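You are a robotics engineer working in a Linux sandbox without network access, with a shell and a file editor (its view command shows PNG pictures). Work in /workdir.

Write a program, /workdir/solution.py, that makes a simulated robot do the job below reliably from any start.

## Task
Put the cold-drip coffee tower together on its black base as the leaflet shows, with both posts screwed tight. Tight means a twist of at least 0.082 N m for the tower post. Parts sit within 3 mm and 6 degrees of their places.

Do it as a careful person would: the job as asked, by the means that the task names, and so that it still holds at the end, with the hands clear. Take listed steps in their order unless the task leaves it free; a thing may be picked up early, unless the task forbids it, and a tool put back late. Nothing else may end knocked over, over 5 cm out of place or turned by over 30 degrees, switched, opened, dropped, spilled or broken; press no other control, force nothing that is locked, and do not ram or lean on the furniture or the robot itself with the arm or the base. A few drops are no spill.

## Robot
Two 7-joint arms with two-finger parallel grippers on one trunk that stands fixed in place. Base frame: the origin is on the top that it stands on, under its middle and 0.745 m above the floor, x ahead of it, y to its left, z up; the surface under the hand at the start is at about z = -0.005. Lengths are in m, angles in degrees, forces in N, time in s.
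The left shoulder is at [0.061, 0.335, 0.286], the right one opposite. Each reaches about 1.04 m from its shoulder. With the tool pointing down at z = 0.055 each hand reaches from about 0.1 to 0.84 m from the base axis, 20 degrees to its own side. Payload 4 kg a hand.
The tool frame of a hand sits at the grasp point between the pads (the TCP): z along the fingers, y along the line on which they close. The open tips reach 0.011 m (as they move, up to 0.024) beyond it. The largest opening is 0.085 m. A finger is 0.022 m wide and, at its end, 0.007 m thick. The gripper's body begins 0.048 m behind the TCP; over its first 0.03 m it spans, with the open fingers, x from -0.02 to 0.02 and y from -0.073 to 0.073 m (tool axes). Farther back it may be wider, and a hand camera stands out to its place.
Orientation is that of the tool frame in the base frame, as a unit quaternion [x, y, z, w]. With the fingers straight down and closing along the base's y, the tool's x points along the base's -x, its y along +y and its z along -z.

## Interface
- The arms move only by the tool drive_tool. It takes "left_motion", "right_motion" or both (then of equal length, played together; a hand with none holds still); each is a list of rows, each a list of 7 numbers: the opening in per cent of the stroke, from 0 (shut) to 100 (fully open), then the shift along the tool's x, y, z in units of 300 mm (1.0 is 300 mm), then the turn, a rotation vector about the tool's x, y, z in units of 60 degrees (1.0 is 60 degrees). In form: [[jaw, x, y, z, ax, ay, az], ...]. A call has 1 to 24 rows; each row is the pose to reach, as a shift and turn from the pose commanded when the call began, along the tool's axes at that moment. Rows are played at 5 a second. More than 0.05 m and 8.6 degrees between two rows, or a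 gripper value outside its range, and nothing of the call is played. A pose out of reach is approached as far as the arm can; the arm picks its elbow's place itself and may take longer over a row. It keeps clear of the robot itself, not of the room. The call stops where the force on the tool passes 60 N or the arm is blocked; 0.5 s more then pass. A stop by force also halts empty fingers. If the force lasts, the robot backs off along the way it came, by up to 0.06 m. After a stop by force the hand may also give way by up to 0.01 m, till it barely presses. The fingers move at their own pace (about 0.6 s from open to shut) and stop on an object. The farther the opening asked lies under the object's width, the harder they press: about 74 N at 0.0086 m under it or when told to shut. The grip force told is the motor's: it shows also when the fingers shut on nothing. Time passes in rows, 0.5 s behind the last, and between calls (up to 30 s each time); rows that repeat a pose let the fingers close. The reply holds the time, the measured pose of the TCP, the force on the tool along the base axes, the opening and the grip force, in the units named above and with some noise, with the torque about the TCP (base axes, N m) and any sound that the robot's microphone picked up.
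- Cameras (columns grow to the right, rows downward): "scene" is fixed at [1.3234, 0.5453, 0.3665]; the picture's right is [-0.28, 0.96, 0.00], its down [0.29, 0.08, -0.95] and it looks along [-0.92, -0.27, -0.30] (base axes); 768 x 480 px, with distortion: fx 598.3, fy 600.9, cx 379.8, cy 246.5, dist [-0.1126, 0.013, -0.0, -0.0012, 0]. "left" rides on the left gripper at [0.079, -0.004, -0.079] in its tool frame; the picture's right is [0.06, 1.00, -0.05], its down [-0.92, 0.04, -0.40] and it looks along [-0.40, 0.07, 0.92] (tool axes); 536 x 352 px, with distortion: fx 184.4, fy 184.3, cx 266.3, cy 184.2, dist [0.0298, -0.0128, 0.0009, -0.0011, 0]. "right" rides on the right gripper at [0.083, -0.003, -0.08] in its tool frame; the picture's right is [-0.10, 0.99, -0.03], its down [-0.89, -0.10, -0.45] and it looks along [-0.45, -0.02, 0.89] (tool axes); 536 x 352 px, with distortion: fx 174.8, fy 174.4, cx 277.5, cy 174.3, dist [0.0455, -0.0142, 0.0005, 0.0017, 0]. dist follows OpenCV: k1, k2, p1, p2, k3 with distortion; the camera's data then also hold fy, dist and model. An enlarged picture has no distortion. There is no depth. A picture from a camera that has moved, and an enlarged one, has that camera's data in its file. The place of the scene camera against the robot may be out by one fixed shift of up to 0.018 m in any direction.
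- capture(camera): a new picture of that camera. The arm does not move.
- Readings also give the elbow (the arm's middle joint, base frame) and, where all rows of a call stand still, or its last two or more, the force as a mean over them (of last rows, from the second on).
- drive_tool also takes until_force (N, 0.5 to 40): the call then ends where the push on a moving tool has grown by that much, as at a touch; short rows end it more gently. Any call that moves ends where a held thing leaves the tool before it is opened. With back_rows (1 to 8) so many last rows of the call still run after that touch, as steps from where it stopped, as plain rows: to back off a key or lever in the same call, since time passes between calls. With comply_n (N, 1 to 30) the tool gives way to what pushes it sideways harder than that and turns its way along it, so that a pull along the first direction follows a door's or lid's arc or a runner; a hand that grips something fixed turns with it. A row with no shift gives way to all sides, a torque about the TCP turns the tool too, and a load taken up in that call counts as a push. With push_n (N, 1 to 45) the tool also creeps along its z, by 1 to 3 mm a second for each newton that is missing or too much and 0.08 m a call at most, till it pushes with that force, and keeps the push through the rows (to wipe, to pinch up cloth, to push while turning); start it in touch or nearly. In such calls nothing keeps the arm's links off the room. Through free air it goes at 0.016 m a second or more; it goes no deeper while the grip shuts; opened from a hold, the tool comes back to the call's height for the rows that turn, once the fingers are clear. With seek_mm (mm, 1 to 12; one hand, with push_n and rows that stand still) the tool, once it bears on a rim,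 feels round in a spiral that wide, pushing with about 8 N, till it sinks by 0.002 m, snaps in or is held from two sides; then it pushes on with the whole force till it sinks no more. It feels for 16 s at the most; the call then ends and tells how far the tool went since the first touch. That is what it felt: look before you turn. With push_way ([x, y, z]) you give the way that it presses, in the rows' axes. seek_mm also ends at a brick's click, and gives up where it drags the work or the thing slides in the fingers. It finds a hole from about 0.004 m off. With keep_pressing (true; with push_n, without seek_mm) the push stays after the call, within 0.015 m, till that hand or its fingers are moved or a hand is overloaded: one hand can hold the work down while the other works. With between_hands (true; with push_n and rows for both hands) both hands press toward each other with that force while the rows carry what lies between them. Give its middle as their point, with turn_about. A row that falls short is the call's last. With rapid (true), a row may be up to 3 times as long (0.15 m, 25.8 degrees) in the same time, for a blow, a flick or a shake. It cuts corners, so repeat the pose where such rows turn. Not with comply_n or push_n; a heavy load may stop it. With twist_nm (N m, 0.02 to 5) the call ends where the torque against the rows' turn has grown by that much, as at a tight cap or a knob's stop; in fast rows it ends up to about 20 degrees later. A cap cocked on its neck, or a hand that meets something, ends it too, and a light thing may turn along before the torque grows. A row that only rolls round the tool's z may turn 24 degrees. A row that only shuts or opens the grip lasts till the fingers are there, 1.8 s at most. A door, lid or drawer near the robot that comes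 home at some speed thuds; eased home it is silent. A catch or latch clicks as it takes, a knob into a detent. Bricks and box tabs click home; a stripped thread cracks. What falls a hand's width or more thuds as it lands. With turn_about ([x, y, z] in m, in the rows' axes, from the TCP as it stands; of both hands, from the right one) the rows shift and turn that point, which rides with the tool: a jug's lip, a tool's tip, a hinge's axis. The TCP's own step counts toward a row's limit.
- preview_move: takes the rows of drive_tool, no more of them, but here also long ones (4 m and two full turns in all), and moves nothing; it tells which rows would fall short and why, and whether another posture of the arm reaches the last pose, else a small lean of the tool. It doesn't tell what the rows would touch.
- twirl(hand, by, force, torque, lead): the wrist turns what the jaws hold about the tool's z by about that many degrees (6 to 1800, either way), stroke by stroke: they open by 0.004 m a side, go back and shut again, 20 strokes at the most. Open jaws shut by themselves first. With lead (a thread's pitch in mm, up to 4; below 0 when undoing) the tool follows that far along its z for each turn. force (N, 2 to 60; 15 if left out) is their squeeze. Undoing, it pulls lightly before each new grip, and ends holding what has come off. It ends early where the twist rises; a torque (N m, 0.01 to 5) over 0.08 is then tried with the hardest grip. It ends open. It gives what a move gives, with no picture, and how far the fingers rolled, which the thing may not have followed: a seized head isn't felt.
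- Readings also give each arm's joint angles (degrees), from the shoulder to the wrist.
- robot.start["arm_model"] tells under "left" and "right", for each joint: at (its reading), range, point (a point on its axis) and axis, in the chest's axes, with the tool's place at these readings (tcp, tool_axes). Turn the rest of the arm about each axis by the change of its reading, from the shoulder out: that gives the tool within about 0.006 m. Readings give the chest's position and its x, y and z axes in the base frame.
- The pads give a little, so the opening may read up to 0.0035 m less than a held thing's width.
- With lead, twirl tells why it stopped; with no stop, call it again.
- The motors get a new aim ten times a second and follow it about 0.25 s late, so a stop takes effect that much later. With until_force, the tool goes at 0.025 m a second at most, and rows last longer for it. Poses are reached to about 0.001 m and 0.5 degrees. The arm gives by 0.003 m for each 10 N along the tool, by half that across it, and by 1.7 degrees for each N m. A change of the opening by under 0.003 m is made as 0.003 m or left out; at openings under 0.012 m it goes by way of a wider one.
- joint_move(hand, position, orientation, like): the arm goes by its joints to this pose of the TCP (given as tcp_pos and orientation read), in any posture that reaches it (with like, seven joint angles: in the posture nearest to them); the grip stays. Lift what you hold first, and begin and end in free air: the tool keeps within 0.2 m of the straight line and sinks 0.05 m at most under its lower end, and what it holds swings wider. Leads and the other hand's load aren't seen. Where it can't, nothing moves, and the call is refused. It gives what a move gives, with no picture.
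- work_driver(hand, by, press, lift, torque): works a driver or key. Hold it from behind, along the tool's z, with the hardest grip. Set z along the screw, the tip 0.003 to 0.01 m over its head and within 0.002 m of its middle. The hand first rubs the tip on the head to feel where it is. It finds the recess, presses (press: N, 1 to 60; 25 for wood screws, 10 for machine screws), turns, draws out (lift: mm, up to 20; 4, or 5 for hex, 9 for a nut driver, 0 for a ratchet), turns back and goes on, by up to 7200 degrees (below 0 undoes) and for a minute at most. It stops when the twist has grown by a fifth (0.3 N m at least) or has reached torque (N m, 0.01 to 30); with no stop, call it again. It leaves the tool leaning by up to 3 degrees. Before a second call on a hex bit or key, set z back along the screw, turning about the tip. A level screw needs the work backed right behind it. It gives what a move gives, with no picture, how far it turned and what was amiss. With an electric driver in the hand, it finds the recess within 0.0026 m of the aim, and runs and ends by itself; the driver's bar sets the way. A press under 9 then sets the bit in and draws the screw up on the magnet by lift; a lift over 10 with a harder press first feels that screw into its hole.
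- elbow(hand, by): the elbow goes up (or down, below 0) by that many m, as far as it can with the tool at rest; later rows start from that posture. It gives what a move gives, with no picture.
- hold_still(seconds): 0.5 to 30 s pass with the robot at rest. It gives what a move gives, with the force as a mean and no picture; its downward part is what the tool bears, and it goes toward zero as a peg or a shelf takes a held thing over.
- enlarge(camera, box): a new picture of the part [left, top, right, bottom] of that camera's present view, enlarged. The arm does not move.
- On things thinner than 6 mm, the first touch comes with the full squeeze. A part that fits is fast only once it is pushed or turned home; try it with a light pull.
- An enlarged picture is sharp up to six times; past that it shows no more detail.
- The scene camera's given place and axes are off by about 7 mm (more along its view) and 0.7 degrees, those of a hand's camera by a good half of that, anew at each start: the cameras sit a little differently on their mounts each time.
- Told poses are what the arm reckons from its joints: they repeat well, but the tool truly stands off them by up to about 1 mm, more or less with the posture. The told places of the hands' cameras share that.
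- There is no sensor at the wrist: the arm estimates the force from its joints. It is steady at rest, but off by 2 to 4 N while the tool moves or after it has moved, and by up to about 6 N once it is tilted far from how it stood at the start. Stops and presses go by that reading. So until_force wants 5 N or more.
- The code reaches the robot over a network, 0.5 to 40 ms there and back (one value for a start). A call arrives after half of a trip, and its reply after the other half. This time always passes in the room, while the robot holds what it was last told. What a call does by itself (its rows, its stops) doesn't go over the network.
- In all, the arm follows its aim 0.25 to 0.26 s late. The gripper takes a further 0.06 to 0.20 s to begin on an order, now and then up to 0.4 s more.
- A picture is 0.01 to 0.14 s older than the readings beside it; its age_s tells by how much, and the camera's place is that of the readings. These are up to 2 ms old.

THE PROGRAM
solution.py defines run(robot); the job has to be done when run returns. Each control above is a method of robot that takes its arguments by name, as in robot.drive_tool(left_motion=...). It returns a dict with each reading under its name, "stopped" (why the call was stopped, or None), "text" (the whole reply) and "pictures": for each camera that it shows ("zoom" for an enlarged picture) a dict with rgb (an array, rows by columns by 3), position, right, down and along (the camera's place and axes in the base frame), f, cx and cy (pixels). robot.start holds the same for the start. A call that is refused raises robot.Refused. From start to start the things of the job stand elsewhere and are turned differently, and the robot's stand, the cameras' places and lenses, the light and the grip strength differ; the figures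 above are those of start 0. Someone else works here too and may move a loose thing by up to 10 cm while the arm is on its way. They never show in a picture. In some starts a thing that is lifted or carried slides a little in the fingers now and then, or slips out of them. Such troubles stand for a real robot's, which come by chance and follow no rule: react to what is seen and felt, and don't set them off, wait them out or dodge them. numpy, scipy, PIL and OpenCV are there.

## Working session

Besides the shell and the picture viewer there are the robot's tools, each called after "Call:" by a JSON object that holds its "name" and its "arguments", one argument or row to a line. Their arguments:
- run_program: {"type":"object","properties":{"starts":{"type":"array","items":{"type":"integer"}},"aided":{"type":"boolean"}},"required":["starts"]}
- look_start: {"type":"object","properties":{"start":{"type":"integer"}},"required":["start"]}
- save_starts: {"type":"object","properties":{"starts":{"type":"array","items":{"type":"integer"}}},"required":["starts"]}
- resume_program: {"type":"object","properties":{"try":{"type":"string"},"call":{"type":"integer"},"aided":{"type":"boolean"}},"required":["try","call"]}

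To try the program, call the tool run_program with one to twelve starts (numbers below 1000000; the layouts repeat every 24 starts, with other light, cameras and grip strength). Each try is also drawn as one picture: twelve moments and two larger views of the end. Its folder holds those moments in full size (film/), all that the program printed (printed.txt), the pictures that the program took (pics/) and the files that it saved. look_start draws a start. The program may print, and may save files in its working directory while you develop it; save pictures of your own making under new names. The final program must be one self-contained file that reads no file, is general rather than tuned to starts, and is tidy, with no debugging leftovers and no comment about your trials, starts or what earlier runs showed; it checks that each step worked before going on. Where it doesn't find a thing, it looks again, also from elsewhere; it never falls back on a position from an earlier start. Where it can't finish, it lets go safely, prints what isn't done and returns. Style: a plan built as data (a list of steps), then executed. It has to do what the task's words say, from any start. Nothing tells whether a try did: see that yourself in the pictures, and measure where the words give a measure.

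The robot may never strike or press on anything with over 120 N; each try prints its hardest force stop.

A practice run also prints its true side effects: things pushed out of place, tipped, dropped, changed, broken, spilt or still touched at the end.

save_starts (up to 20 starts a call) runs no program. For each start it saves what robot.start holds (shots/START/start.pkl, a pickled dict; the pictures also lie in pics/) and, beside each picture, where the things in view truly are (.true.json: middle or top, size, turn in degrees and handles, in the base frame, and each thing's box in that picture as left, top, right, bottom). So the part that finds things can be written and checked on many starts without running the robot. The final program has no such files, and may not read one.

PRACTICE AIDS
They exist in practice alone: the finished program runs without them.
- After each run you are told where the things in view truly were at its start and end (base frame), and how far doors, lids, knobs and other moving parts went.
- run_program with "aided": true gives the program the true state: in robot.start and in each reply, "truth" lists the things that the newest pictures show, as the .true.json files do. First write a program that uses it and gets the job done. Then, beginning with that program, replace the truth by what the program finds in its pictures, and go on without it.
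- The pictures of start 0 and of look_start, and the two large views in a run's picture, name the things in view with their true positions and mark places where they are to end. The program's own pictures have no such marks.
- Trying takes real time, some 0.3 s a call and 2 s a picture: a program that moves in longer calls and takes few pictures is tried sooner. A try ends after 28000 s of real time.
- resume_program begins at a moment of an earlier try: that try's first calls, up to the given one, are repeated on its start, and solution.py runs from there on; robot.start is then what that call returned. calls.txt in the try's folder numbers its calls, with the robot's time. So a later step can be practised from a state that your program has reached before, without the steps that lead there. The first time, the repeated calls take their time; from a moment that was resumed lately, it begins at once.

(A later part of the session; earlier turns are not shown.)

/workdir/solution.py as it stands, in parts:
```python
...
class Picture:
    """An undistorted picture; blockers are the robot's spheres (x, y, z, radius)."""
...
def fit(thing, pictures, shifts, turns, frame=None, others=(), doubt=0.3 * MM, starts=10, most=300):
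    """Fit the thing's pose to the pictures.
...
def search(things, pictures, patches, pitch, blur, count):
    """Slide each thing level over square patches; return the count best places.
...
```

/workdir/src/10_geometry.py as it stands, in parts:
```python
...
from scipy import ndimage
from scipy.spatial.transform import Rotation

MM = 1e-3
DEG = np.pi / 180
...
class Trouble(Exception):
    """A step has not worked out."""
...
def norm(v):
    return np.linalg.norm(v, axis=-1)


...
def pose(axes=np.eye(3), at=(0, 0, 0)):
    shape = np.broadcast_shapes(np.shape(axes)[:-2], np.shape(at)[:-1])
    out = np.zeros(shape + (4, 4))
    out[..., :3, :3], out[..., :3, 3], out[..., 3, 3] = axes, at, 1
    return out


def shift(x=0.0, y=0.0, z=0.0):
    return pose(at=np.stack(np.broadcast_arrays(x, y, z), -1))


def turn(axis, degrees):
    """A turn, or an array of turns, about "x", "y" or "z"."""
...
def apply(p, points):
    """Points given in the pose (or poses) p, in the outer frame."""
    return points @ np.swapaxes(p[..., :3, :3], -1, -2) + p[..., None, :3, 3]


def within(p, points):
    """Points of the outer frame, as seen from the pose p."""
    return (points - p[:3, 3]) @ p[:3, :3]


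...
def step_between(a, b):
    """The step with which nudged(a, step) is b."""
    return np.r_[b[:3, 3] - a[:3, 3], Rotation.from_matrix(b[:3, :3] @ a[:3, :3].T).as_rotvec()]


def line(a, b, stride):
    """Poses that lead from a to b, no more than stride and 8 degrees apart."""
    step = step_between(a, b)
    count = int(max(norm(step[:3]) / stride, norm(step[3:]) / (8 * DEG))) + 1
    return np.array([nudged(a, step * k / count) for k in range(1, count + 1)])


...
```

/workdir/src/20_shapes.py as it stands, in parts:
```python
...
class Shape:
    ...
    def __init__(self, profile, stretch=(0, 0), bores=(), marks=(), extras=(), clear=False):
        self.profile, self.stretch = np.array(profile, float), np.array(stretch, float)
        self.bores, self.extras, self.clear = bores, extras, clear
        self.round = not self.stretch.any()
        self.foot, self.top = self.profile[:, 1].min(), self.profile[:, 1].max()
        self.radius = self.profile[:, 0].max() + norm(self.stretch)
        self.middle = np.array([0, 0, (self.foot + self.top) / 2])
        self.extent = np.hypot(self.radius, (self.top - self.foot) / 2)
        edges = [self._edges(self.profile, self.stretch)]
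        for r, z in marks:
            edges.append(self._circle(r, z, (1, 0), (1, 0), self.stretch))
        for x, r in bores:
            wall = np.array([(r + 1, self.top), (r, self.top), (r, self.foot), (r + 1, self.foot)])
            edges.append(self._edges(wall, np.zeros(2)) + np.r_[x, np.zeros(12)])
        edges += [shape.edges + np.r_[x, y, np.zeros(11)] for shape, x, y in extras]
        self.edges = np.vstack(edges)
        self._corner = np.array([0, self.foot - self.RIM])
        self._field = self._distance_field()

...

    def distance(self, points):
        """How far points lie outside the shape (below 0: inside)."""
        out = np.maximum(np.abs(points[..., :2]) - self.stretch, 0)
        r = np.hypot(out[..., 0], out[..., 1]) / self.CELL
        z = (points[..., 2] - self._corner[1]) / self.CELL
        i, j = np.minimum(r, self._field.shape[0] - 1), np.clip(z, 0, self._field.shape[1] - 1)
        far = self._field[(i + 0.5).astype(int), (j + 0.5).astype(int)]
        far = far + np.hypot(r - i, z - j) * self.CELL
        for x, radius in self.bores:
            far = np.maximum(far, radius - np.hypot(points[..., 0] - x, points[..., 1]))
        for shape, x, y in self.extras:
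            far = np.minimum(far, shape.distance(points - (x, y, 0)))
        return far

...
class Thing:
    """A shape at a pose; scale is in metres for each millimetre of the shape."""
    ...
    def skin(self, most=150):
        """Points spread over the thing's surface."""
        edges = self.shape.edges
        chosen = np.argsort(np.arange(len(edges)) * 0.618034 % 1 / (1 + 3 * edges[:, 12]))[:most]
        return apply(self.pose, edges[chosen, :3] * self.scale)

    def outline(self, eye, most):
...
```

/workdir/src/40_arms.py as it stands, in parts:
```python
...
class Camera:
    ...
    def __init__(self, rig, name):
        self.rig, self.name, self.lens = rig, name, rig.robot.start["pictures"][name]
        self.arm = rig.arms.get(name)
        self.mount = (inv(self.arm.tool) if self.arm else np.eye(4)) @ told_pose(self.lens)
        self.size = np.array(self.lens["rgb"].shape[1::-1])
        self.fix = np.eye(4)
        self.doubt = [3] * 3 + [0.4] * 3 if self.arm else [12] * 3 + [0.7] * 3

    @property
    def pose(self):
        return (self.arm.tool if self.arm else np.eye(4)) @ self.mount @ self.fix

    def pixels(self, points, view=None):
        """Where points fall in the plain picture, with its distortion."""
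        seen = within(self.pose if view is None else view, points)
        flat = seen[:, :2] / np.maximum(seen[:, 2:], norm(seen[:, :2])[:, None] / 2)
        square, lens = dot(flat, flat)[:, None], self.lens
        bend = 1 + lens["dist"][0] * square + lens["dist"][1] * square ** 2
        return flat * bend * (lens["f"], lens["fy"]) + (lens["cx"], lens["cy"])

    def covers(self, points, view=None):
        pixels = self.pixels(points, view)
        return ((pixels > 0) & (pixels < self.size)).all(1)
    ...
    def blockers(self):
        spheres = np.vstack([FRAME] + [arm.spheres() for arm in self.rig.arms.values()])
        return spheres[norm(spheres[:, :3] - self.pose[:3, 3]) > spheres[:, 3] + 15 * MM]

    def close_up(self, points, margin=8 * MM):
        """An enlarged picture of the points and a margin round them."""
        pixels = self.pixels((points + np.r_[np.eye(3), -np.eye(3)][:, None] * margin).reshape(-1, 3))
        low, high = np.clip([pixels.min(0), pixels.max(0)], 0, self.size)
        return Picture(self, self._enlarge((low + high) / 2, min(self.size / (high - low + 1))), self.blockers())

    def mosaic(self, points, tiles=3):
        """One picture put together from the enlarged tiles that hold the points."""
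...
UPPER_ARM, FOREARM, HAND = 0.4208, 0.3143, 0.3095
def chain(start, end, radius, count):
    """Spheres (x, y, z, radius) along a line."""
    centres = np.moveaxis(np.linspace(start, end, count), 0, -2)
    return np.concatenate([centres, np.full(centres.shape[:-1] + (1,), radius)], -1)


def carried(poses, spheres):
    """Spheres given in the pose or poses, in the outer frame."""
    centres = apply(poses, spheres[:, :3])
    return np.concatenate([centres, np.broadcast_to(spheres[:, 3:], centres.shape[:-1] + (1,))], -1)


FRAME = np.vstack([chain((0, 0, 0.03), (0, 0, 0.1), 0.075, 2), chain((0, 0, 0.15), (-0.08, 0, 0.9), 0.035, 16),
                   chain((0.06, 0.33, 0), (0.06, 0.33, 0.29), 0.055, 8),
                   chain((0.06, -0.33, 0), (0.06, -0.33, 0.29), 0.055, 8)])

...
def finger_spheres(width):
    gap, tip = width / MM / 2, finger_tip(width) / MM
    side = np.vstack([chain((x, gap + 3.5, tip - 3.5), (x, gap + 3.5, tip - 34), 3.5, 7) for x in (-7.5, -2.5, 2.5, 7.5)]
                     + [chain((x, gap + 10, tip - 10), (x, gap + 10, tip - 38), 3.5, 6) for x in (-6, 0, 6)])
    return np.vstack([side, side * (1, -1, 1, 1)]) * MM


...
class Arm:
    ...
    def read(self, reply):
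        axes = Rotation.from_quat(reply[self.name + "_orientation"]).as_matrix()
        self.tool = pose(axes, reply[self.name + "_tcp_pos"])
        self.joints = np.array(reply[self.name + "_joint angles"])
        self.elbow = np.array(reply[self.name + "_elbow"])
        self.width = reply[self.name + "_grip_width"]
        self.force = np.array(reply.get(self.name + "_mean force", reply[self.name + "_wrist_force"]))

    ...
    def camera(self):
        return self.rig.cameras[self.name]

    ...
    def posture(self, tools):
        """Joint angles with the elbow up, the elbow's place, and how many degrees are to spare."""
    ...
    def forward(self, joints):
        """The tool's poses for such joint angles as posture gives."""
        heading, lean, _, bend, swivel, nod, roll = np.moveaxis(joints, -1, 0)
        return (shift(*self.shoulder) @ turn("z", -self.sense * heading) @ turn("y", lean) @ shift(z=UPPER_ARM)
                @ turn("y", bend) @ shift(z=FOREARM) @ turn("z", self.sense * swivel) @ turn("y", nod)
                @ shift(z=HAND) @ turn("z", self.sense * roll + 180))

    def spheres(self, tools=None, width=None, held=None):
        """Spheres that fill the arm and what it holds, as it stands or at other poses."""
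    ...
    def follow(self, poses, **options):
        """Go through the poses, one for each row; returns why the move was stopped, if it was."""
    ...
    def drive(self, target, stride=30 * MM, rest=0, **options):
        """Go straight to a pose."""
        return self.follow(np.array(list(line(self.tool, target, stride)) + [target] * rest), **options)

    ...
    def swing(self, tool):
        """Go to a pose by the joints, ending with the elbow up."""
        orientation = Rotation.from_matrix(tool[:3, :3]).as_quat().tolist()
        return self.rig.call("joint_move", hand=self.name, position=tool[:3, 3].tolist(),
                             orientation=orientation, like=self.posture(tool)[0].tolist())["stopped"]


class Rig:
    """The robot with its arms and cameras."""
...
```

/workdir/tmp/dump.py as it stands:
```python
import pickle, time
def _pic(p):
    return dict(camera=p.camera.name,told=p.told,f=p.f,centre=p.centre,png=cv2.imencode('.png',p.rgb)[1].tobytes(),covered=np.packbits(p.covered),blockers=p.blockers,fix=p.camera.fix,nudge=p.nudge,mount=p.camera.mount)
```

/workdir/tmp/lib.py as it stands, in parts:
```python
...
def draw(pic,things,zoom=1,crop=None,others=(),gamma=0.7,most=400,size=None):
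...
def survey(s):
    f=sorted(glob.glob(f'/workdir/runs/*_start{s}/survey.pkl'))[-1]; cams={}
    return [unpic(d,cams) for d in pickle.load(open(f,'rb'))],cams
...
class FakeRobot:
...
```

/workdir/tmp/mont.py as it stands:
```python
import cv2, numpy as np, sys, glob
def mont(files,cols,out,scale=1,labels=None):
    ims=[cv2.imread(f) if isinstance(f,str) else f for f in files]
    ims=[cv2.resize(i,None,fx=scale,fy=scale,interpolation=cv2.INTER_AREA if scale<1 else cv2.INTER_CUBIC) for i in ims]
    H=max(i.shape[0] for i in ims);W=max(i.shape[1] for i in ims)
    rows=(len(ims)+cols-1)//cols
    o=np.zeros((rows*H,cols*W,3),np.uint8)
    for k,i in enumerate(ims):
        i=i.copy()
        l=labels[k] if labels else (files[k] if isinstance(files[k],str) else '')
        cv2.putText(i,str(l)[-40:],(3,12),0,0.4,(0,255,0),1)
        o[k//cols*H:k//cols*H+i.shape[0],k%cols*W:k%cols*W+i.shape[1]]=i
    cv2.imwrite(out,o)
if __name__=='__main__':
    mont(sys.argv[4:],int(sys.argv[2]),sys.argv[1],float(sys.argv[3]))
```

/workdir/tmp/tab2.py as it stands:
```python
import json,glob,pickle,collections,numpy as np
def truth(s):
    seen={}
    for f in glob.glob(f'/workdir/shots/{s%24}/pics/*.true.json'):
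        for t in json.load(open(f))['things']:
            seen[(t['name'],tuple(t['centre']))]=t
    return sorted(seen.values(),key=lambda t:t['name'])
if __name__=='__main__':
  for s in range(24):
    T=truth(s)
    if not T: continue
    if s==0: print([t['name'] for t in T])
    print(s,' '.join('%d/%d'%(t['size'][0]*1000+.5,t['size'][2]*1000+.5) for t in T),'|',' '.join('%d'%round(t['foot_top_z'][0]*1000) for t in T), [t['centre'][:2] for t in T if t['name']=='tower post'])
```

```bash
cd /workdir && cat > src/50_routes.py <<'E'
# ------------------------------------------------------------------ routes

FAR = 30 * MM


class Lump:
    """An obstacle made of spheres."""

    def __init__(self, spheres):
        self.centres, self.radii = spheres[:, :3], spheres[:, 3]
        self.bounds = (self.centres - spheres[:, 3:]).min(0), (self.centres + spheres[:, 3:]).max(0)

    def distance(self, points):
        return (cdist(points, self.centres) - self.radii).min(1)


def robot_lumps(arm):
    """The parts of the robot that this arm has to keep off."""
    other = arm.rig.other(arm)
    wrist = other.tool[:3, 3] - HAND * other.tool[:3, 2]
    hand = carried(other.tool, np.vstack([chain((0, 0, -0.04), (0, 0, -HAND), 0.075, 6), (0.06, 0, -0.12, 0.06)]))
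    return [Lump(spheres) for spheres in COLUMNS + [hand, chain(wrist, other.elbow, 0.06, 7)]]


def clearance(spheres, obstacles, floor):
    """The least gap, up to FAR, between each set of spheres and the obstacles or the floor."""
    flat = spheres.reshape(-1, 4)
    centres, reach = flat[:, :3], flat[:, 3:] + FAR
    bottom = flat[:, 2] - flat[:, 3]
    gap = np.minimum(bottom - floor, FAR)
    for obstacle in obstacles:
        low, high = obstacle.bounds
        near = np.flatnonzero(bottom < high[2] + FAR)
        near = near[np.abs(flat[near, 0] - (low[0] + high[0]) / 2) < (high[0] - low[0]) / 2 + reach[near, 0]]
        near = near[(np.abs(centres[near] - (low + high) / 2) < (high - low) / 2 + reach[near]).all(1)]
        if len(near):
            gap[near] = np.minimum(gap[near], obstacle.distance(centres[near]) - flat[near, 3])
    return gap.reshape(spheres.shape[:-1]).min(-1)


def sweep(arm, stations, stride):
    """Tool poses along straight lines in the joints through the stations."""
    joints = np.vstack([np.linspace(a, b, 40) for a, b in zip(stations, stations[1:])])
    tools = arm.forward(joints)
    turns = norm((tools[1:, :3, :3] - tools[:-1, :3, :3]).reshape(-1, 9)) / np.sqrt(2)
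    done = np.r_[0, np.cumsum(np.maximum(norm(np.diff(tools[:, :3, 3], axis=0)), 0.29 * turns))]
    marks = np.linspace(0, done[-1], int(done[-1] / stride) + 2)
    return arm.forward(np.stack([np.interp(marks, done, column) for column in joints.T], -1))


def route(arm, goal, obstacles, floor):
    """Rows of tool poses that lead up, across and down to the goal, clear of everything."""
    obstacles = obstacles + robot_lumps(arm)
    width = arm.width if arm.held else arm.opening

    def gaps(tools):
        return clearance(arm.spheres(tools, width, arm.held), obstacles, floor)

    def heights(end):
        """The poses straight over one end that can be reached from it, with their gaps."""
        tools = shift(z=np.arange(0, 0.4, 0.01)) @ end
        gap, spare = gaps(tools), arm.posture(tools)[2]
        good = np.cumprod((gap >= min(gap[0] - MM, MM)) & (spare >= min(spare[0] - 1, -3))) > 0
        return [(tools[k], gap[k]) for k in np.flatnonzero(good) if k % 3 == 0 or k == good.sum() - 1]

    detours = np.random.default_rng(0).normal(size=(25, 7)) * (16, 10, 0, 22, 15, 18, 35)
    detours[0] = 0
    ends = list(itertools.product(heights(arm.tool), heights(goal)))
    for margin in (20 * MM, 9 * MM):
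        options = []
        for (a, gap_a), (b, gap_b) in ends:
            if min(gap_a, gap_b) > margin:
                first, last = arm.posture(a)[0], arm.posture(b)[0]
                options += [(a[2, 3] + b[2, 3] + 0.004 * norm(detour), a, b, [first, (first + last) / 2 + detour, last])
                            for detour in detours]
        for _, a, b, stations in sorted(options, key=lambda option: option[0])[:900]:
            tools = sweep(arm, stations, 14 * MM)
            spare = arm.posture(tools)[2]
            if spare.min() >= min(spare[0], spare[-1], 0) - 1 and gaps(tools[::4]).min() > margin \
                    and gaps(tools).min() > margin:
                return np.concatenate([line(arm.tool, a, 30 * MM), sweep(arm, stations, 40 * MM),
                                       [b], line(b, goal, 30 * MM)])
    raise Trouble("there is no free way for the arm")


def vantages(arm, point, distance):
    """Tool poses from which the hand's camera looks at the point from that distance."""
    sights = np.concatenate([[turn("y", 180)]] + [turn("z", np.arange(0, 360, 30)) @ turn("y", 180 - tilt)
                                                  for tilt in (12, 24, 36, 48)])
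    rolls = shift(z=-distance) @ turn("z", np.arange(0, 360, 15)) @ shift(*-arm.camera.mount[:3, 3])
    return (shift(*point) @ sights[:, None] @ rolls).reshape(-1, 4, 4)


def nearest_free(arm, tools, wanted, obstacles, floor):
    """Of the poses that the arm can take with room to spare, the one turned most nearly as wanted."""
    tools = tools[arm.posture(tools)[2] > 6]
    tools = tools[np.argsort(norm((tools - wanted)[:, :3, :3].reshape(-1, 9)))]
    for batch in np.array_split(tools, len(tools) // 40 + 1) if len(tools) else ():
        free = clearance(arm.spheres(batch, held=arm.held), obstacles + robot_lumps(arm), floor) > 22 * MM
        if free.any():
            return batch[free][0]
    return None


E
python - <<'E'
p='/workdir/src/40_arms.py'; s=open(p).read()
s=s.replace('''FRAME = np.vstack([chain((0, 0, 0.03), (0, 0, 0.1), 0.075, 2), chain((0, 0, 0.15), (-0.08, 0, 0.9), 0.035, 16),
                   chain((0.06, 0.33, 0), (0.06, 0.33, 0.29), 0.055, 8),
                   chain((0.06, -0.33, 0), (0.06, -0.33, 0.29), 0.055, 8)])''','''COLUMNS = [chain((0, 0, 0.03), (0, 0, 0.1), 0.075, 2), chain((0, 0, 0.15), (-0.08, 0, 0.9), 0.035, 16),
           chain((0.06, 0.33, 0), (0.06, 0.33, 0.29), 0.055, 8),
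           chain((0.06, -0.33, 0), (0.06, -0.33, 0.29), 0.055, 8)]''').replace('np.vstack([FRAME] +','np.vstack(COLUMNS +')
s=s.replace('''    def close_up(self''','''    def first_picture(self):
        """The picture from the start, freed of its distortion."""
        lens = self.lens
        bent, plain = (np.array([(lens["f"], 0, lens["cx"]), (0, fy, lens["cy"]), (0, 0, 1)])
                       for fy in (lens["fy"], lens["f"]))
        rgb = cv2.undistort(lens["rgb"], bent, np.array(lens["dist"]), None, plain)
        return Picture(self, dict(lens, rgb=rgb), self.blockers())

    def close_up(self''')
open(p,'w').write(s)
p='/workdir/src/10_geometry.py'; s=open(p).read()
s=s.replace('from scipy.spatial.transform','from scipy.spatial.distance import cdist\nfrom scipy.spatial.transform')
open(p,'w').write(s)
p='/workdir/src/20_shapes.py'; s=open(p).read()
s=s.replace('''    def distance(self, points):
        return self.shape''','''    @property
    def bounds(self):
        points = self.skin()
        return points.min(0) - 3 * MM, points.max(0) + 3 * MM

    def distance(self, points):
        return self.shape''')
s=s.replace('''        edges = self.shape.edges
        chosen = np.argsort(np.arange(len(edges)) * 0.618034 % 1 / (1 + 3 * edges[:, 12]))[:most]
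        return apply(self.pose, edges[chosen, :3] * self.scale)
''','''        return apply(self.pose, self.shape.skin[:most] * self.scale)
''')
s=s.replace('''        self._corner = np''','''        order = np.arange(len(self.edges)) * 0.618034 % 1 / (1 + 3 * self.edges[:, 12])
        self.skin = self.edges[np.argsort(order), :3]
        self._corner = np''')
open(p,'w').write(s)
E
cat > tmp/main_survey.py <<'E'
def find_base(pictures):
    guesses = [Thing("base", shift(z=0.025) @ turn("z", yaw), 0.96 * MM) for yaw in range(0, 180, 6)]
    patches = [(x, y, 0.2) for x in (0.3, 0.7) for y in (-0.2, 0.2)]
    fits = [fit(Thing("base", found.pose @ turn("z", flip), scale * MM), pictures, (6, 6, 6), (0, 0, 3), doubt=5 * MM)
            for found in search(guesses, pictures, patches, 8 * MM, 1.5, 3)
            for flip in (0, 180) for scale in (0.93, 0.96, 0.99)]
    return max(fits, key=lambda f: f.score)
# u, v, tilt about u, tilt about v, roll
SURVEY={'left':[(0,0,0,0,90),(0,0,0,0,-90),(0.25,0.03,0,25,-90),(-0.25,0.03,0,-20,-90)],
        'right':[(0.27,0.03,0,10,-90),(0,0,0,0,-90),(0,0,0,0,90),(-0.25,0.05,15,-15,90)]}
def run(robot):
    rig=Rig(robot); out=[]; t0=time.time()
    first=[c.first_picture() for c in rig.cameras.values()]
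    f=find_base(first); base=f.thing; print('base',f.score,base.pose[:3,3],time.time()-t0)
    area=apply(base.pose,np.stack(np.meshgrid(np.arange(-0.46,0.47,0.02),np.arange(-0.2,0.27,0.02),[0.0]),-1).reshape(-1,3))
    def go(arm,T):
        rows=route(arm,T,[],0.28); st=arm.follow(rows)
        print(arm.name,len(rows),st,np.round(arm.posture(T)[0]),np.round(arm.joints-arm.posture(T)[0]),np.round(step_between(T,arm.tool)/([MM]*3+[DEG]*3),1))
    def park(arm):
        s=np.sign(arm.shoulder[1]); return shift(0.27,0.62*s,0.4)@turn('z',-120*s)@turn('y',180)
    for arm in rig.arms.values():
        if arm.tool[2,3]<0.35: arm.drive(shift(z=0.36-arm.tool[2,3])@arm.tool)
    for arm in rig.arms.values():
        try: arm.swing(park(arm))
        except Trouble as e:
            print(e); arm.drive(pose(arm.tool[:3,:3],(0.45,0.4*np.sign(arm.shoulder[1]),0.4))); arm.swing(park(arm))
    for name,arm in rig.arms.items():
        for u,v,a,b,r in SURVEY[name]:
            wanted=base.pose@turn('x',a)@turn('y',-b)@turn('z',r)@turn('x',180)
            T=nearest_free(arm,vantages(arm,apply(base.pose,np.array([[u,v,0]]))[0],0.44),wanted,[],0.28)
            if T is None: print('no vantage'); continue
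            go(arm,T)
            p=arm.camera.close_up(apply(arm.tool,finger_spheres(arm.width)[:,:3])); out.append(dict(_pic(p),tag='pads',width=arm.width,tool=arm.tool))
            p=arm.camera.mosaic(area); out.append(dict(_pic(p),tag='survey',width=arm.width,tool=arm.tool,joints=arm.joints))
        go(arm,park(arm))
    p=rig.cameras['scene'].mosaic(np.r_[area,area+[0,0,0.15]]); out.append(dict(_pic(p),tag='survey',base=base.pose,scale=base.scale))
    pickle.dump(out,open('survey.pkl','wb')); print(time.time()-t0)
E
cat src/[0-5]*.py tmp/dump.py tmp/main_survey.py > solution.py
cat > tmp/t.py <<'E'
from lib import *
exec(open('tmp/main_survey.py').read())
for s in (0,5,10):
  rig=Rig(FakeRobot(s)); t0=time.time()
  f=find_base([c.first_picture() for c in rig.cameras.values()]); base=f.thing; print(f.score,time.time()-t0)
  for arm in rig.arms.values():
    sg=np.sign(arm.shoulder[1]); arm.park=arm.tool=shift(0.27,0.62*sg,0.4)@turn('z',-120*sg)@turn('y',180); arm.elbow=arm.posture(arm.tool)[1]
  for name,arm in rig.arms.items():
    for u,v,a,b,r in SURVEY[name]:
        t0=time.time()
        wanted=base.pose@turn('x',a)@turn('y',-b)@turn('z',r)@turn('x',180)
        T=nearest_free(arm,vantages(arm,apply(base.pose,np.array([[u,v,0]]))[0],0.44),wanted,[],0.28)
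        if T is None: print('none'); continue
        rows=route(arm,T,[],0.28); arm.tool=T
        print(name,len(rows),arm.posture(T)[0].round(),norm(step_between(T,wanted)[3:])/DEG,within(base.pose,arm.camera.pose[:3,3]),time.time()-t0)
    arm.tool=arm.park
E
python tmp/t.py
```

```text
0.5410389205161531 2.9959142208099365
left 20 [  22.   30.    0.   50.    0.  100. -112.] 4.067864736435896 [0.   0.   0.44] 0.015532732009887695
left 27 [ 5. 23.  0. 61.  0. 96. 85.] 4.067864736435895 [-0.    0.    0.44] 0.013388633728027344
left 8 [-1. 19.  0. 78. -0. 59. 91.] 4.188926285002711 [0.07 0.04 0.4 ] 0.018292665481567383
left 12 [  5.   7.   0.  86.  -1. 100.  85.] 8.97332875677506 [-0.16  0.02  0.43] 0.0201568603515625
right 32 [  50.   46.    0.   40.   13.   60. -143.] 27.842117752834035 [ 0.04 -0.08  0.36] 0.01668238639831543
right 9 [  36.   43.    0.   32.  -19.   91. -129.] 24.337313758372055 [-0.01 -0.18  0.4 ] 0.012926578521728516
right 28 [47. 31.  0. 53.  3. 85. 43.] 12.668345835484246 [-0.08 -0.04  0.43] 0.01734328269958496
right 9 [ 37.  39.   0.  47. -23. 102.  50.] 8.3191210561335 [-0.1  -0.05  0.4 ] 0.014317989349365234
0.5474011091687667 2.964688301086426
left 27 [ 54.  39.   0.  38.   0. 103. -99.] 6.3924143045166915 [-0.   -0.    0.44] 0.015676498413085938
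left 27 [ 39.  39.   0.  37.   0. 104.  96.] 6.3924143045167 [0.   0.   0.44] 0.01299142837524414
left 8 [ 32.  38.   0.  52. -12.  70. 105.] 8.06412957699514 [0.07 0.06 0.4 ] 0.013887166976928711
left 12 [ 35.  21.   0.  70.   5. 100. 100.] 10.68401889353553 [-0.16  0.02  0.43] 0.014907121658325195
right 20 [  20.   34.    0.   47.    9.   90. -154.] 7.513901444509428 [ 0.18 -0.    0.43] 0.015250921249389648
right 8 [  20.   34.    0.   47.  -12.  100. -157.] 13.590932622740702 [ 0.09 -0.01  0.43] 0.012248039245605469
right 27 [30.  9.  0. 83.  0. 88. 15.] 6.3924143045166915 [0.   0.   0.44] 0.01549077033996582
right 9 [52.  5.  0. 93. -8. 73. -6.] 10.120549268160593 [-0.18 -0.01  0.43] 0.023795366287231445
0.5194573113205398 2.999983072280884
left 24 [ 48.  26.   0.  60.   0.  94. -93.] 4.3814034282181185 [-0.   -0.    0.44] 0.018410682678222656
left 27 [ 30.  30.   0.  53.   0.  97. 105.] 4.381403428218108 [-0.   -0.    0.44] 0.015177726745605469
left 8 [ 32.  26.   0.  68.   1.  62. 102.] 6.98257976194412 [ 0.07 -0.    0.4 ] 0.017278671264648438
left 12 [ 20.  16.   0.  79.   2.  98. 115.] 9.731053976023256 [-0.16  0.05  0.43] 0.018045902252197266
right 23 [  25.   43.    0.   29.    5.   97. -159.] 9.316534625582774 [ 0.2  -0.03  0.43] 0.013675212860107422
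right 9 [  30.   42.    0.   33.  -12.  105. -153.] 16.01068055122873 [ 0.09 -0.03  0.43] 0.010149717330932617
right 25 [40. 18.  0. 72.  0. 91.  5.] 4.3814034282181185 [-0.   -0.    0.44] 0.013170957565307617
right 10 [ 63.  11.   0.  86.  -6.  73. -17.] 11.07645503006183 [-0.19 -0.02  0.43] 0.02195453643798828
```

```bash
cd /workdir && sed -i "s/'right':\[(0.27.*/'right':[(0.28,0.05,10,5,90),(0.05,0,0,0,180),(-0.05,0,0,0,0),(-0.25,0.05,20,-10,90)]}/" tmp/main_survey.py && cat src/[0-5]*.py tmp/dump.py tmp/main_survey.py > solution.py
```

```text
(no output)
```

Call:
{"name": "run_program", "arguments": {
  "starts": [0,15]
}}

```text
start 0: the program ran to its end; ended at 74 s after 71 calls; force stops 0; side effects: none; picture: runs/008_start0/film.png
truly, at the start (base frame, m): cork pad middle [0.649, 0.403, 0.01], turned -132.0 degrees; coffee tamper middle [0.373, 0.414, 0.022], turned -161.0 degrees; small carafe middle [0.378, 0.167, 0.036], turned -121.0 degrees; funnel top middle [0.407, 0.28, 0.013], turned -80.0 degrees; dark tower shelf middle [0.809, 0.248, 0.019], turned -5.0 degrees; pale tower shelf middle [0.785, 0.376, 0.019], turned -157.0 degrees; brewing cup middle [0.184, 0.168, 0.035], turned -118.0 degrees; filter basket middle [0.25, 0.094, 0.028], turned 122.0 degrees; water spreader middle [0.285, 0.225, 0.012], turned -88.0 degrees; post knob middle [0.579, 0.094, 0.016], turned -93.0 degrees; post knob middle [0.486, 0.38, 0.016], turned 176.0 degrees; drip valve middle [0.156, 0.265, 0.027], turned 161.0 degrees; water flask middle [0.217, 0.284, 0.044], turned 120.0 degrees; flask lid middle [0.296, 0.337, 0.018], turned 117.0 degrees; tower post middle [0.741, 0.144, 0.126], turned 135.0 degrees; tower post middle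 [0.818, 0.174, 0.126], turned 29.0 degrees
truly, at the end (base frame, m): cork pad middle [0.649, 0.403, 0.01], turned -132.0 degrees; coffee tamper middle [0.373, 0.414, 0.022], turned -161.0 degrees; small carafe middle [0.378, 0.167, 0.036], turned -121.0 degrees; funnel top middle [0.407, 0.28, 0.013], turned -80.0 degrees; dark tower shelf middle [0.809, 0.248, 0.019], turned -5.0 degrees; pale tower shelf middle [0.785, 0.376, 0.019], turned -157.0 degrees; brewing cup middle [0.184, 0.168, 0.035], turned -118.0 degrees; filter basket middle [0.25, 0.094, 0.028], turned 122.0 degrees; water spreader middle [0.285, 0.225, 0.012], turned -88.0 degrees; post knob middle [0.579, 0.094, 0.016], turned -93.0 degrees; post knob middle [0.486, 0.38, 0.016], turned 176.0 degrees; drip valve middle [0.156, 0.265, 0.027], turned 161.0 degrees; water flask middle [0.217, 0.284, 0.044], turned 120.0 degrees; flask lid middle [0.296, 0.337, 0.018], turned 117.0 degrees; tower post middle [0.741, 0.144, 0.126], turned 135.0 degrees; tower post middle [0.818, 0.174, 0.126], turned 29.0 degrees
base 0.5410389205161531 [0.53941827 0.20971015 0.03392372] 2.7266862392425537
left 20 None [  22.   30.    0.   50.    0.  100. -112.] [ -5.   1. -11.  -1.   6.   1.  -3.] [ 0.4  0.1  1.6 -0.   0.   0.1]
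left 27 None [ 5. 23.  0. 61.  0. 96. 85.] [-25.   7. -49.  -1.  23.   3. -17.] [-0.   0.3  0.1  0.3  0.2  0.2]
left 8 None [-1. 19.  0. 78. -0. 59. 91.] [-31.   8. -51.  -2.  28.   5. -20.] [-0.3 -0.8 -0.5 -0.4  0.3 -0.3]
left 12 None [  5.   7.   0.  86.  -1. 100.  85.] [-45.   6. -57.  -1.   9.   0. -12.] [ 0.2 -0.8 -0.9  0.1 -0.2  0.3]
left 23 None [-54.   6.   0.  83.  -0.  91.  -6.] [-12.   1. -14.  -1.   2.   0.  -2.] [ 0.1  0.   0.3 -0.3  0.1 -0.1]
right 30 None [38. 53.  0. 21.  3. 82. 37.] [ -4.   2. -23.  -2.  21.   2.  -4.] [-0.2  1.2 -3.  -0.3  0.3  0.3]
right 18 None [ 33.  37.   0.  45. -11.  76. 148.] [-16.   6. -48.  -1.  37.   2. -16.] [-0.2  0.9  0.7  0.1 -0.1 -0.2]
right 27 None [ 69.  39.   0.  40.  11.  96. -67.] [-3.  0. -8. -0.  5.  1. -2.] [ 0.3 -1.1 -0.4 -0.1  0.1  0.2]
right 17 None [ 35.  19.   0.  83. -25.  76.  60.] [-28.   5. -42.  -1.  17.  -4. -15.] [ 0.  -0.7  0.8 -0.1 -0.2 -0. ]
right 24 None [-54.   6.   0.  83.  -0.  91.  -6.] [ 9. -0. 11.  0. -1.  0.  1.] [-1.1 -0.6  1.3 -0.3  0.2 -0.1]
70.95892024040222

start 15: the program ran to its end; ended at 75 s after 76 calls; force stops 0; side effects: none; picture: runs/008_start15/film.png
truly, at the start (base frame, m): cork pad middle [0.653, 0.063, 0.009], turned 155.0 degrees; coffee tamper middle [0.645, 0.176, 0.009], turned 117.0 degrees; small carafe middle [0.208, 0.295, 0.036], turned -120.0 degrees; funnel top middle [0.369, 0.178, 0.012], turned 87.0 degrees; dark tower shelf middle [0.675, -0.169, 0.018], turned 126.0 degrees; pale tower shelf middle [0.758, -0.119, 0.018], turned 123.0 degrees; brewing cup middle [0.223, 0.111, 0.036], turned 68.0 degrees; filter basket middle [0.314, -0.009, 0.028], turned -59.0 degrees; water spreader middle [0.328, 0.402, 0.011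], turned -65.0 degrees; post knob middle [0.329, 0.068, 0.015], turned -82.0 degrees; post knob middle [0.664, -0.304, 0.015], turned -21.0 degrees; drip valve middle [0.184, 0.193, 0.027], turned 138.0 degrees; water flask middle [0.405, 0.327, 0.044], turned -144.0 degrees; flask lid middle [0.462, 0.156, 0.017], turned -98.0 degrees; tower post middle [0.523, -0.217, 0.13], turned -117.0 degrees; tower post middle [0.572, -0.259, 0.13], turned 93.0 degrees
truly, at the end (base frame, m): cork pad middle [0.653, 0.063, 0.009], turned 155.0 degrees; coffee tamper middle [0.645, 0.176, 0.009], turned 117.0 degrees; small carafe middle [0.208, 0.295, 0.036], turned -120.0 degrees; funnel top middle [0.369, 0.178, 0.012], turned 87.0 degrees; dark tower shelf middle [0.675, -0.169, 0.018], turned 126.0 degrees; pale tower shelf middle [0.758, -0.119, 0.018], turned 123.0 degrees; brewing cup middle [0.223, 0.111, 0.036], turned 68.0 degrees; filter basket middle [0.314, -0.009, 0.028], turned -59.0 degrees; water spreader middle [0.328, 0.402, 0.011], turned -65.0 degrees; post knob middle [0.329, 0.068, 0.015], turned -82.0 degrees; post knob middle [0.664, -0.304, 0.015], turned -21.0 degrees; drip valve middle [0.184, 0.193, 0.027], turned 138.0 degrees; water flask middle [0.405, 0.327, 0.044], turned -144.0 degrees; flask lid middle [0.462, 0.156, 0.017], turned -98.0 degrees; tower post middle [0.523, -0.217, 0.13], turned -117.0 degrees; tower post middle [0.572, -0.259, 0.13], turned 93.0 degrees
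base 0.5488709921133259 [ 0.45461029 -0.0050012   0.03224812] 2.8194596767425537
left 25 None [ 49.  29.   0.  51.   0.  99. -94.] [-11.   2. -24.  -1.  12.   1.  -8.] [-1.  -0.4  2.1 -0.2  0.3  0. ]
left 27 None [ 32.  32.   0.  47.   0. 101. 103.] [-21.   9. -59.  -1.  36.   6. -19.] [-0.1  0.1 -0.5 -0.1  0.1  0.2]
left 8 None [ 23.  33.   0.  57. -15.  71. 114.] [-24.  12. -65.  -2.  51.   5. -26.] [ 0.4 -0.9  0.7 -0.   0.1 -0.2]
left 12 None [ 26.  16.   0.  74.   7. 100. 109.] [-39.  11. -66.  -1.  21.   6. -22.] [-0.5  0.4 -1.1  0.   0.1 -0.1]
left 29 None [-54.   6.   0.  83.  -0.  91.  -6.] [-13.   1. -15.  -0.   2.   0.  -2.] [-0.2 -0.7  0.6  0.1  0.1  0. ]
right 18 None [ 2. 17.  0. 77. -6. 76. 43.] [-20.   3. -30.  -1.  11.   1.  -9.] [ 0.9 -1.1 -0.7  0.   0.5 -0.2]
right 16 None [ 25.  32.   0.  47.   0. 101. 110.] [-17.   5. -46.  -1.  27.   3. -15.] [-0.1  0.2 -0.9 -0.2 -0.2 -0. ]
right 27 None [ 54.  31.   0.  50.   0. 100. -99.] [ -5.   0. -10.   0.   5.  -0.  -3.] [-0.5  0.1  0.1  0.3  0.1  0.1]
right 16 None [ 74.  -3.  -0. 111.   7.  49. -32.] [-28.   0. -26.  -1.  -2.   0.   2.] [-0.2  0.3  0.7 -0.1  0.1 -0.3]
right 25 None [-54.   6.   0.  83.  -0.  91.  -6.] [31.  0. 36.  1. -4.  0.  5.] [ 1.5  0.   0.1  0.2 -0.4  0.3]
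74.43584513664246
```

```bash
cd /workdir && rm -f tmp/a.png && cat > tmp/t.py <<'E'
from lib import *
pics,cams=survey(15)
ims=[]
for p in pics:
    if p.tag=='survey':
        print(p.camera.name,p.size,p.f); im=draw(p,[]); k=min(520/im.shape[1],330/im.shape[0]); ims.append(cv2.resize(im,None,fx=k,fy=k,interpolation=cv2.INTER_AREA))
ims+=[cv2.resize(draw(p,[],gamma=0.5),(504,330)) for p in pics if p.tag=='pads'][1:7:2]
mont(ims,3,'tmp/a.png')
E
python tmp/t.py
```

```text
left [1568  699] 583.7
left [1568  699] 583.7
left [1068 1040] 583.7
left [1568  698] 583.7
right [1006  661] 558.8
right [1468  968] 560.3
right [1468  968] 560.3
right [1468  662] 560.3
scene [2223  953] 1692.3
```

View /workdir/tmp/a.png

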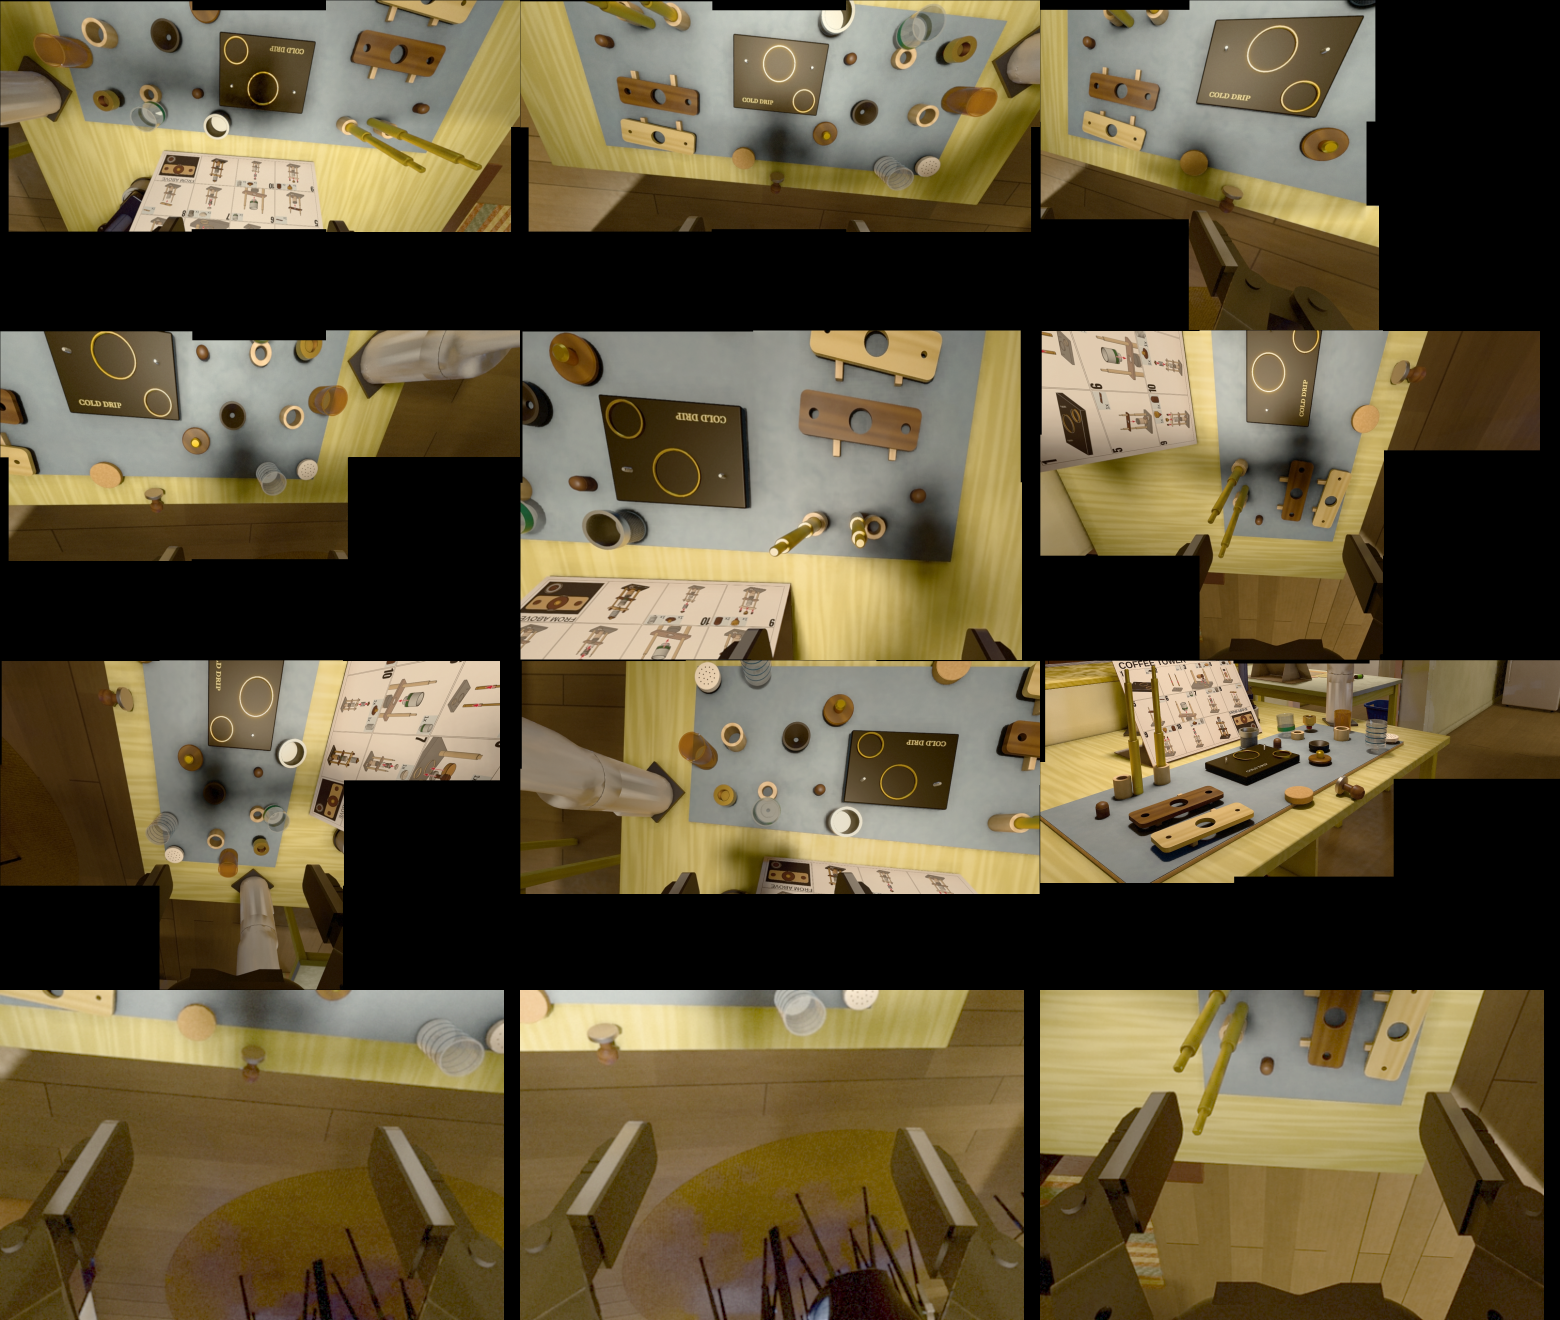

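```bash
cd /workdir && python - <<'E'
p='/workdir/src/50_routes.py'; s=open(p).read()
s=s.replace('''    rolls = shift(z=-distance) @ turn("z", np.arange(0, 360, 15)) @ shift(*-arm.camera.mount[:3, 3])
''','''    from_lens = turn("y", 12) @ shift(*-arm.camera.mount[:3, 3])
    rolls = shift(z=-distance) @ turn("z", np.arange(0, 360, 15)) @ from_lens
''')
open(p,'w').write(s)
p='/workdir/tmp/main_survey.py'; s=open(p).read()
a=s.index("SURVEY="); b=s.index("def run")
s=s[:a]+"""SURVEY={'left':[(-0.05,0.04,0,0,90),(0,0.02,0,0,-90),(0.25,0.03,-10,20,-90),(-0.25,0.03,0,-15,-90)],
        'right':[(0.28,0.05,10,0,90),(0.05,0,0,0,180),(-0.08,0,0,0,0),(-0.25,0.06,30,-5,90)]}
"""+s[b:]
s=s.replace("        print(arm.name,len(rows)","        if st: print(arm.name,len(rows)")
s=s.replace("            p=arm.camera.close_up(","            if v in (0,0.04): p=arm.camera.close_up(")
open(p,'w').write(s)
E
cat src/[0-5]*.py tmp/dump.py tmp/main_survey.py > solution.py
```

```text
(no output)
```

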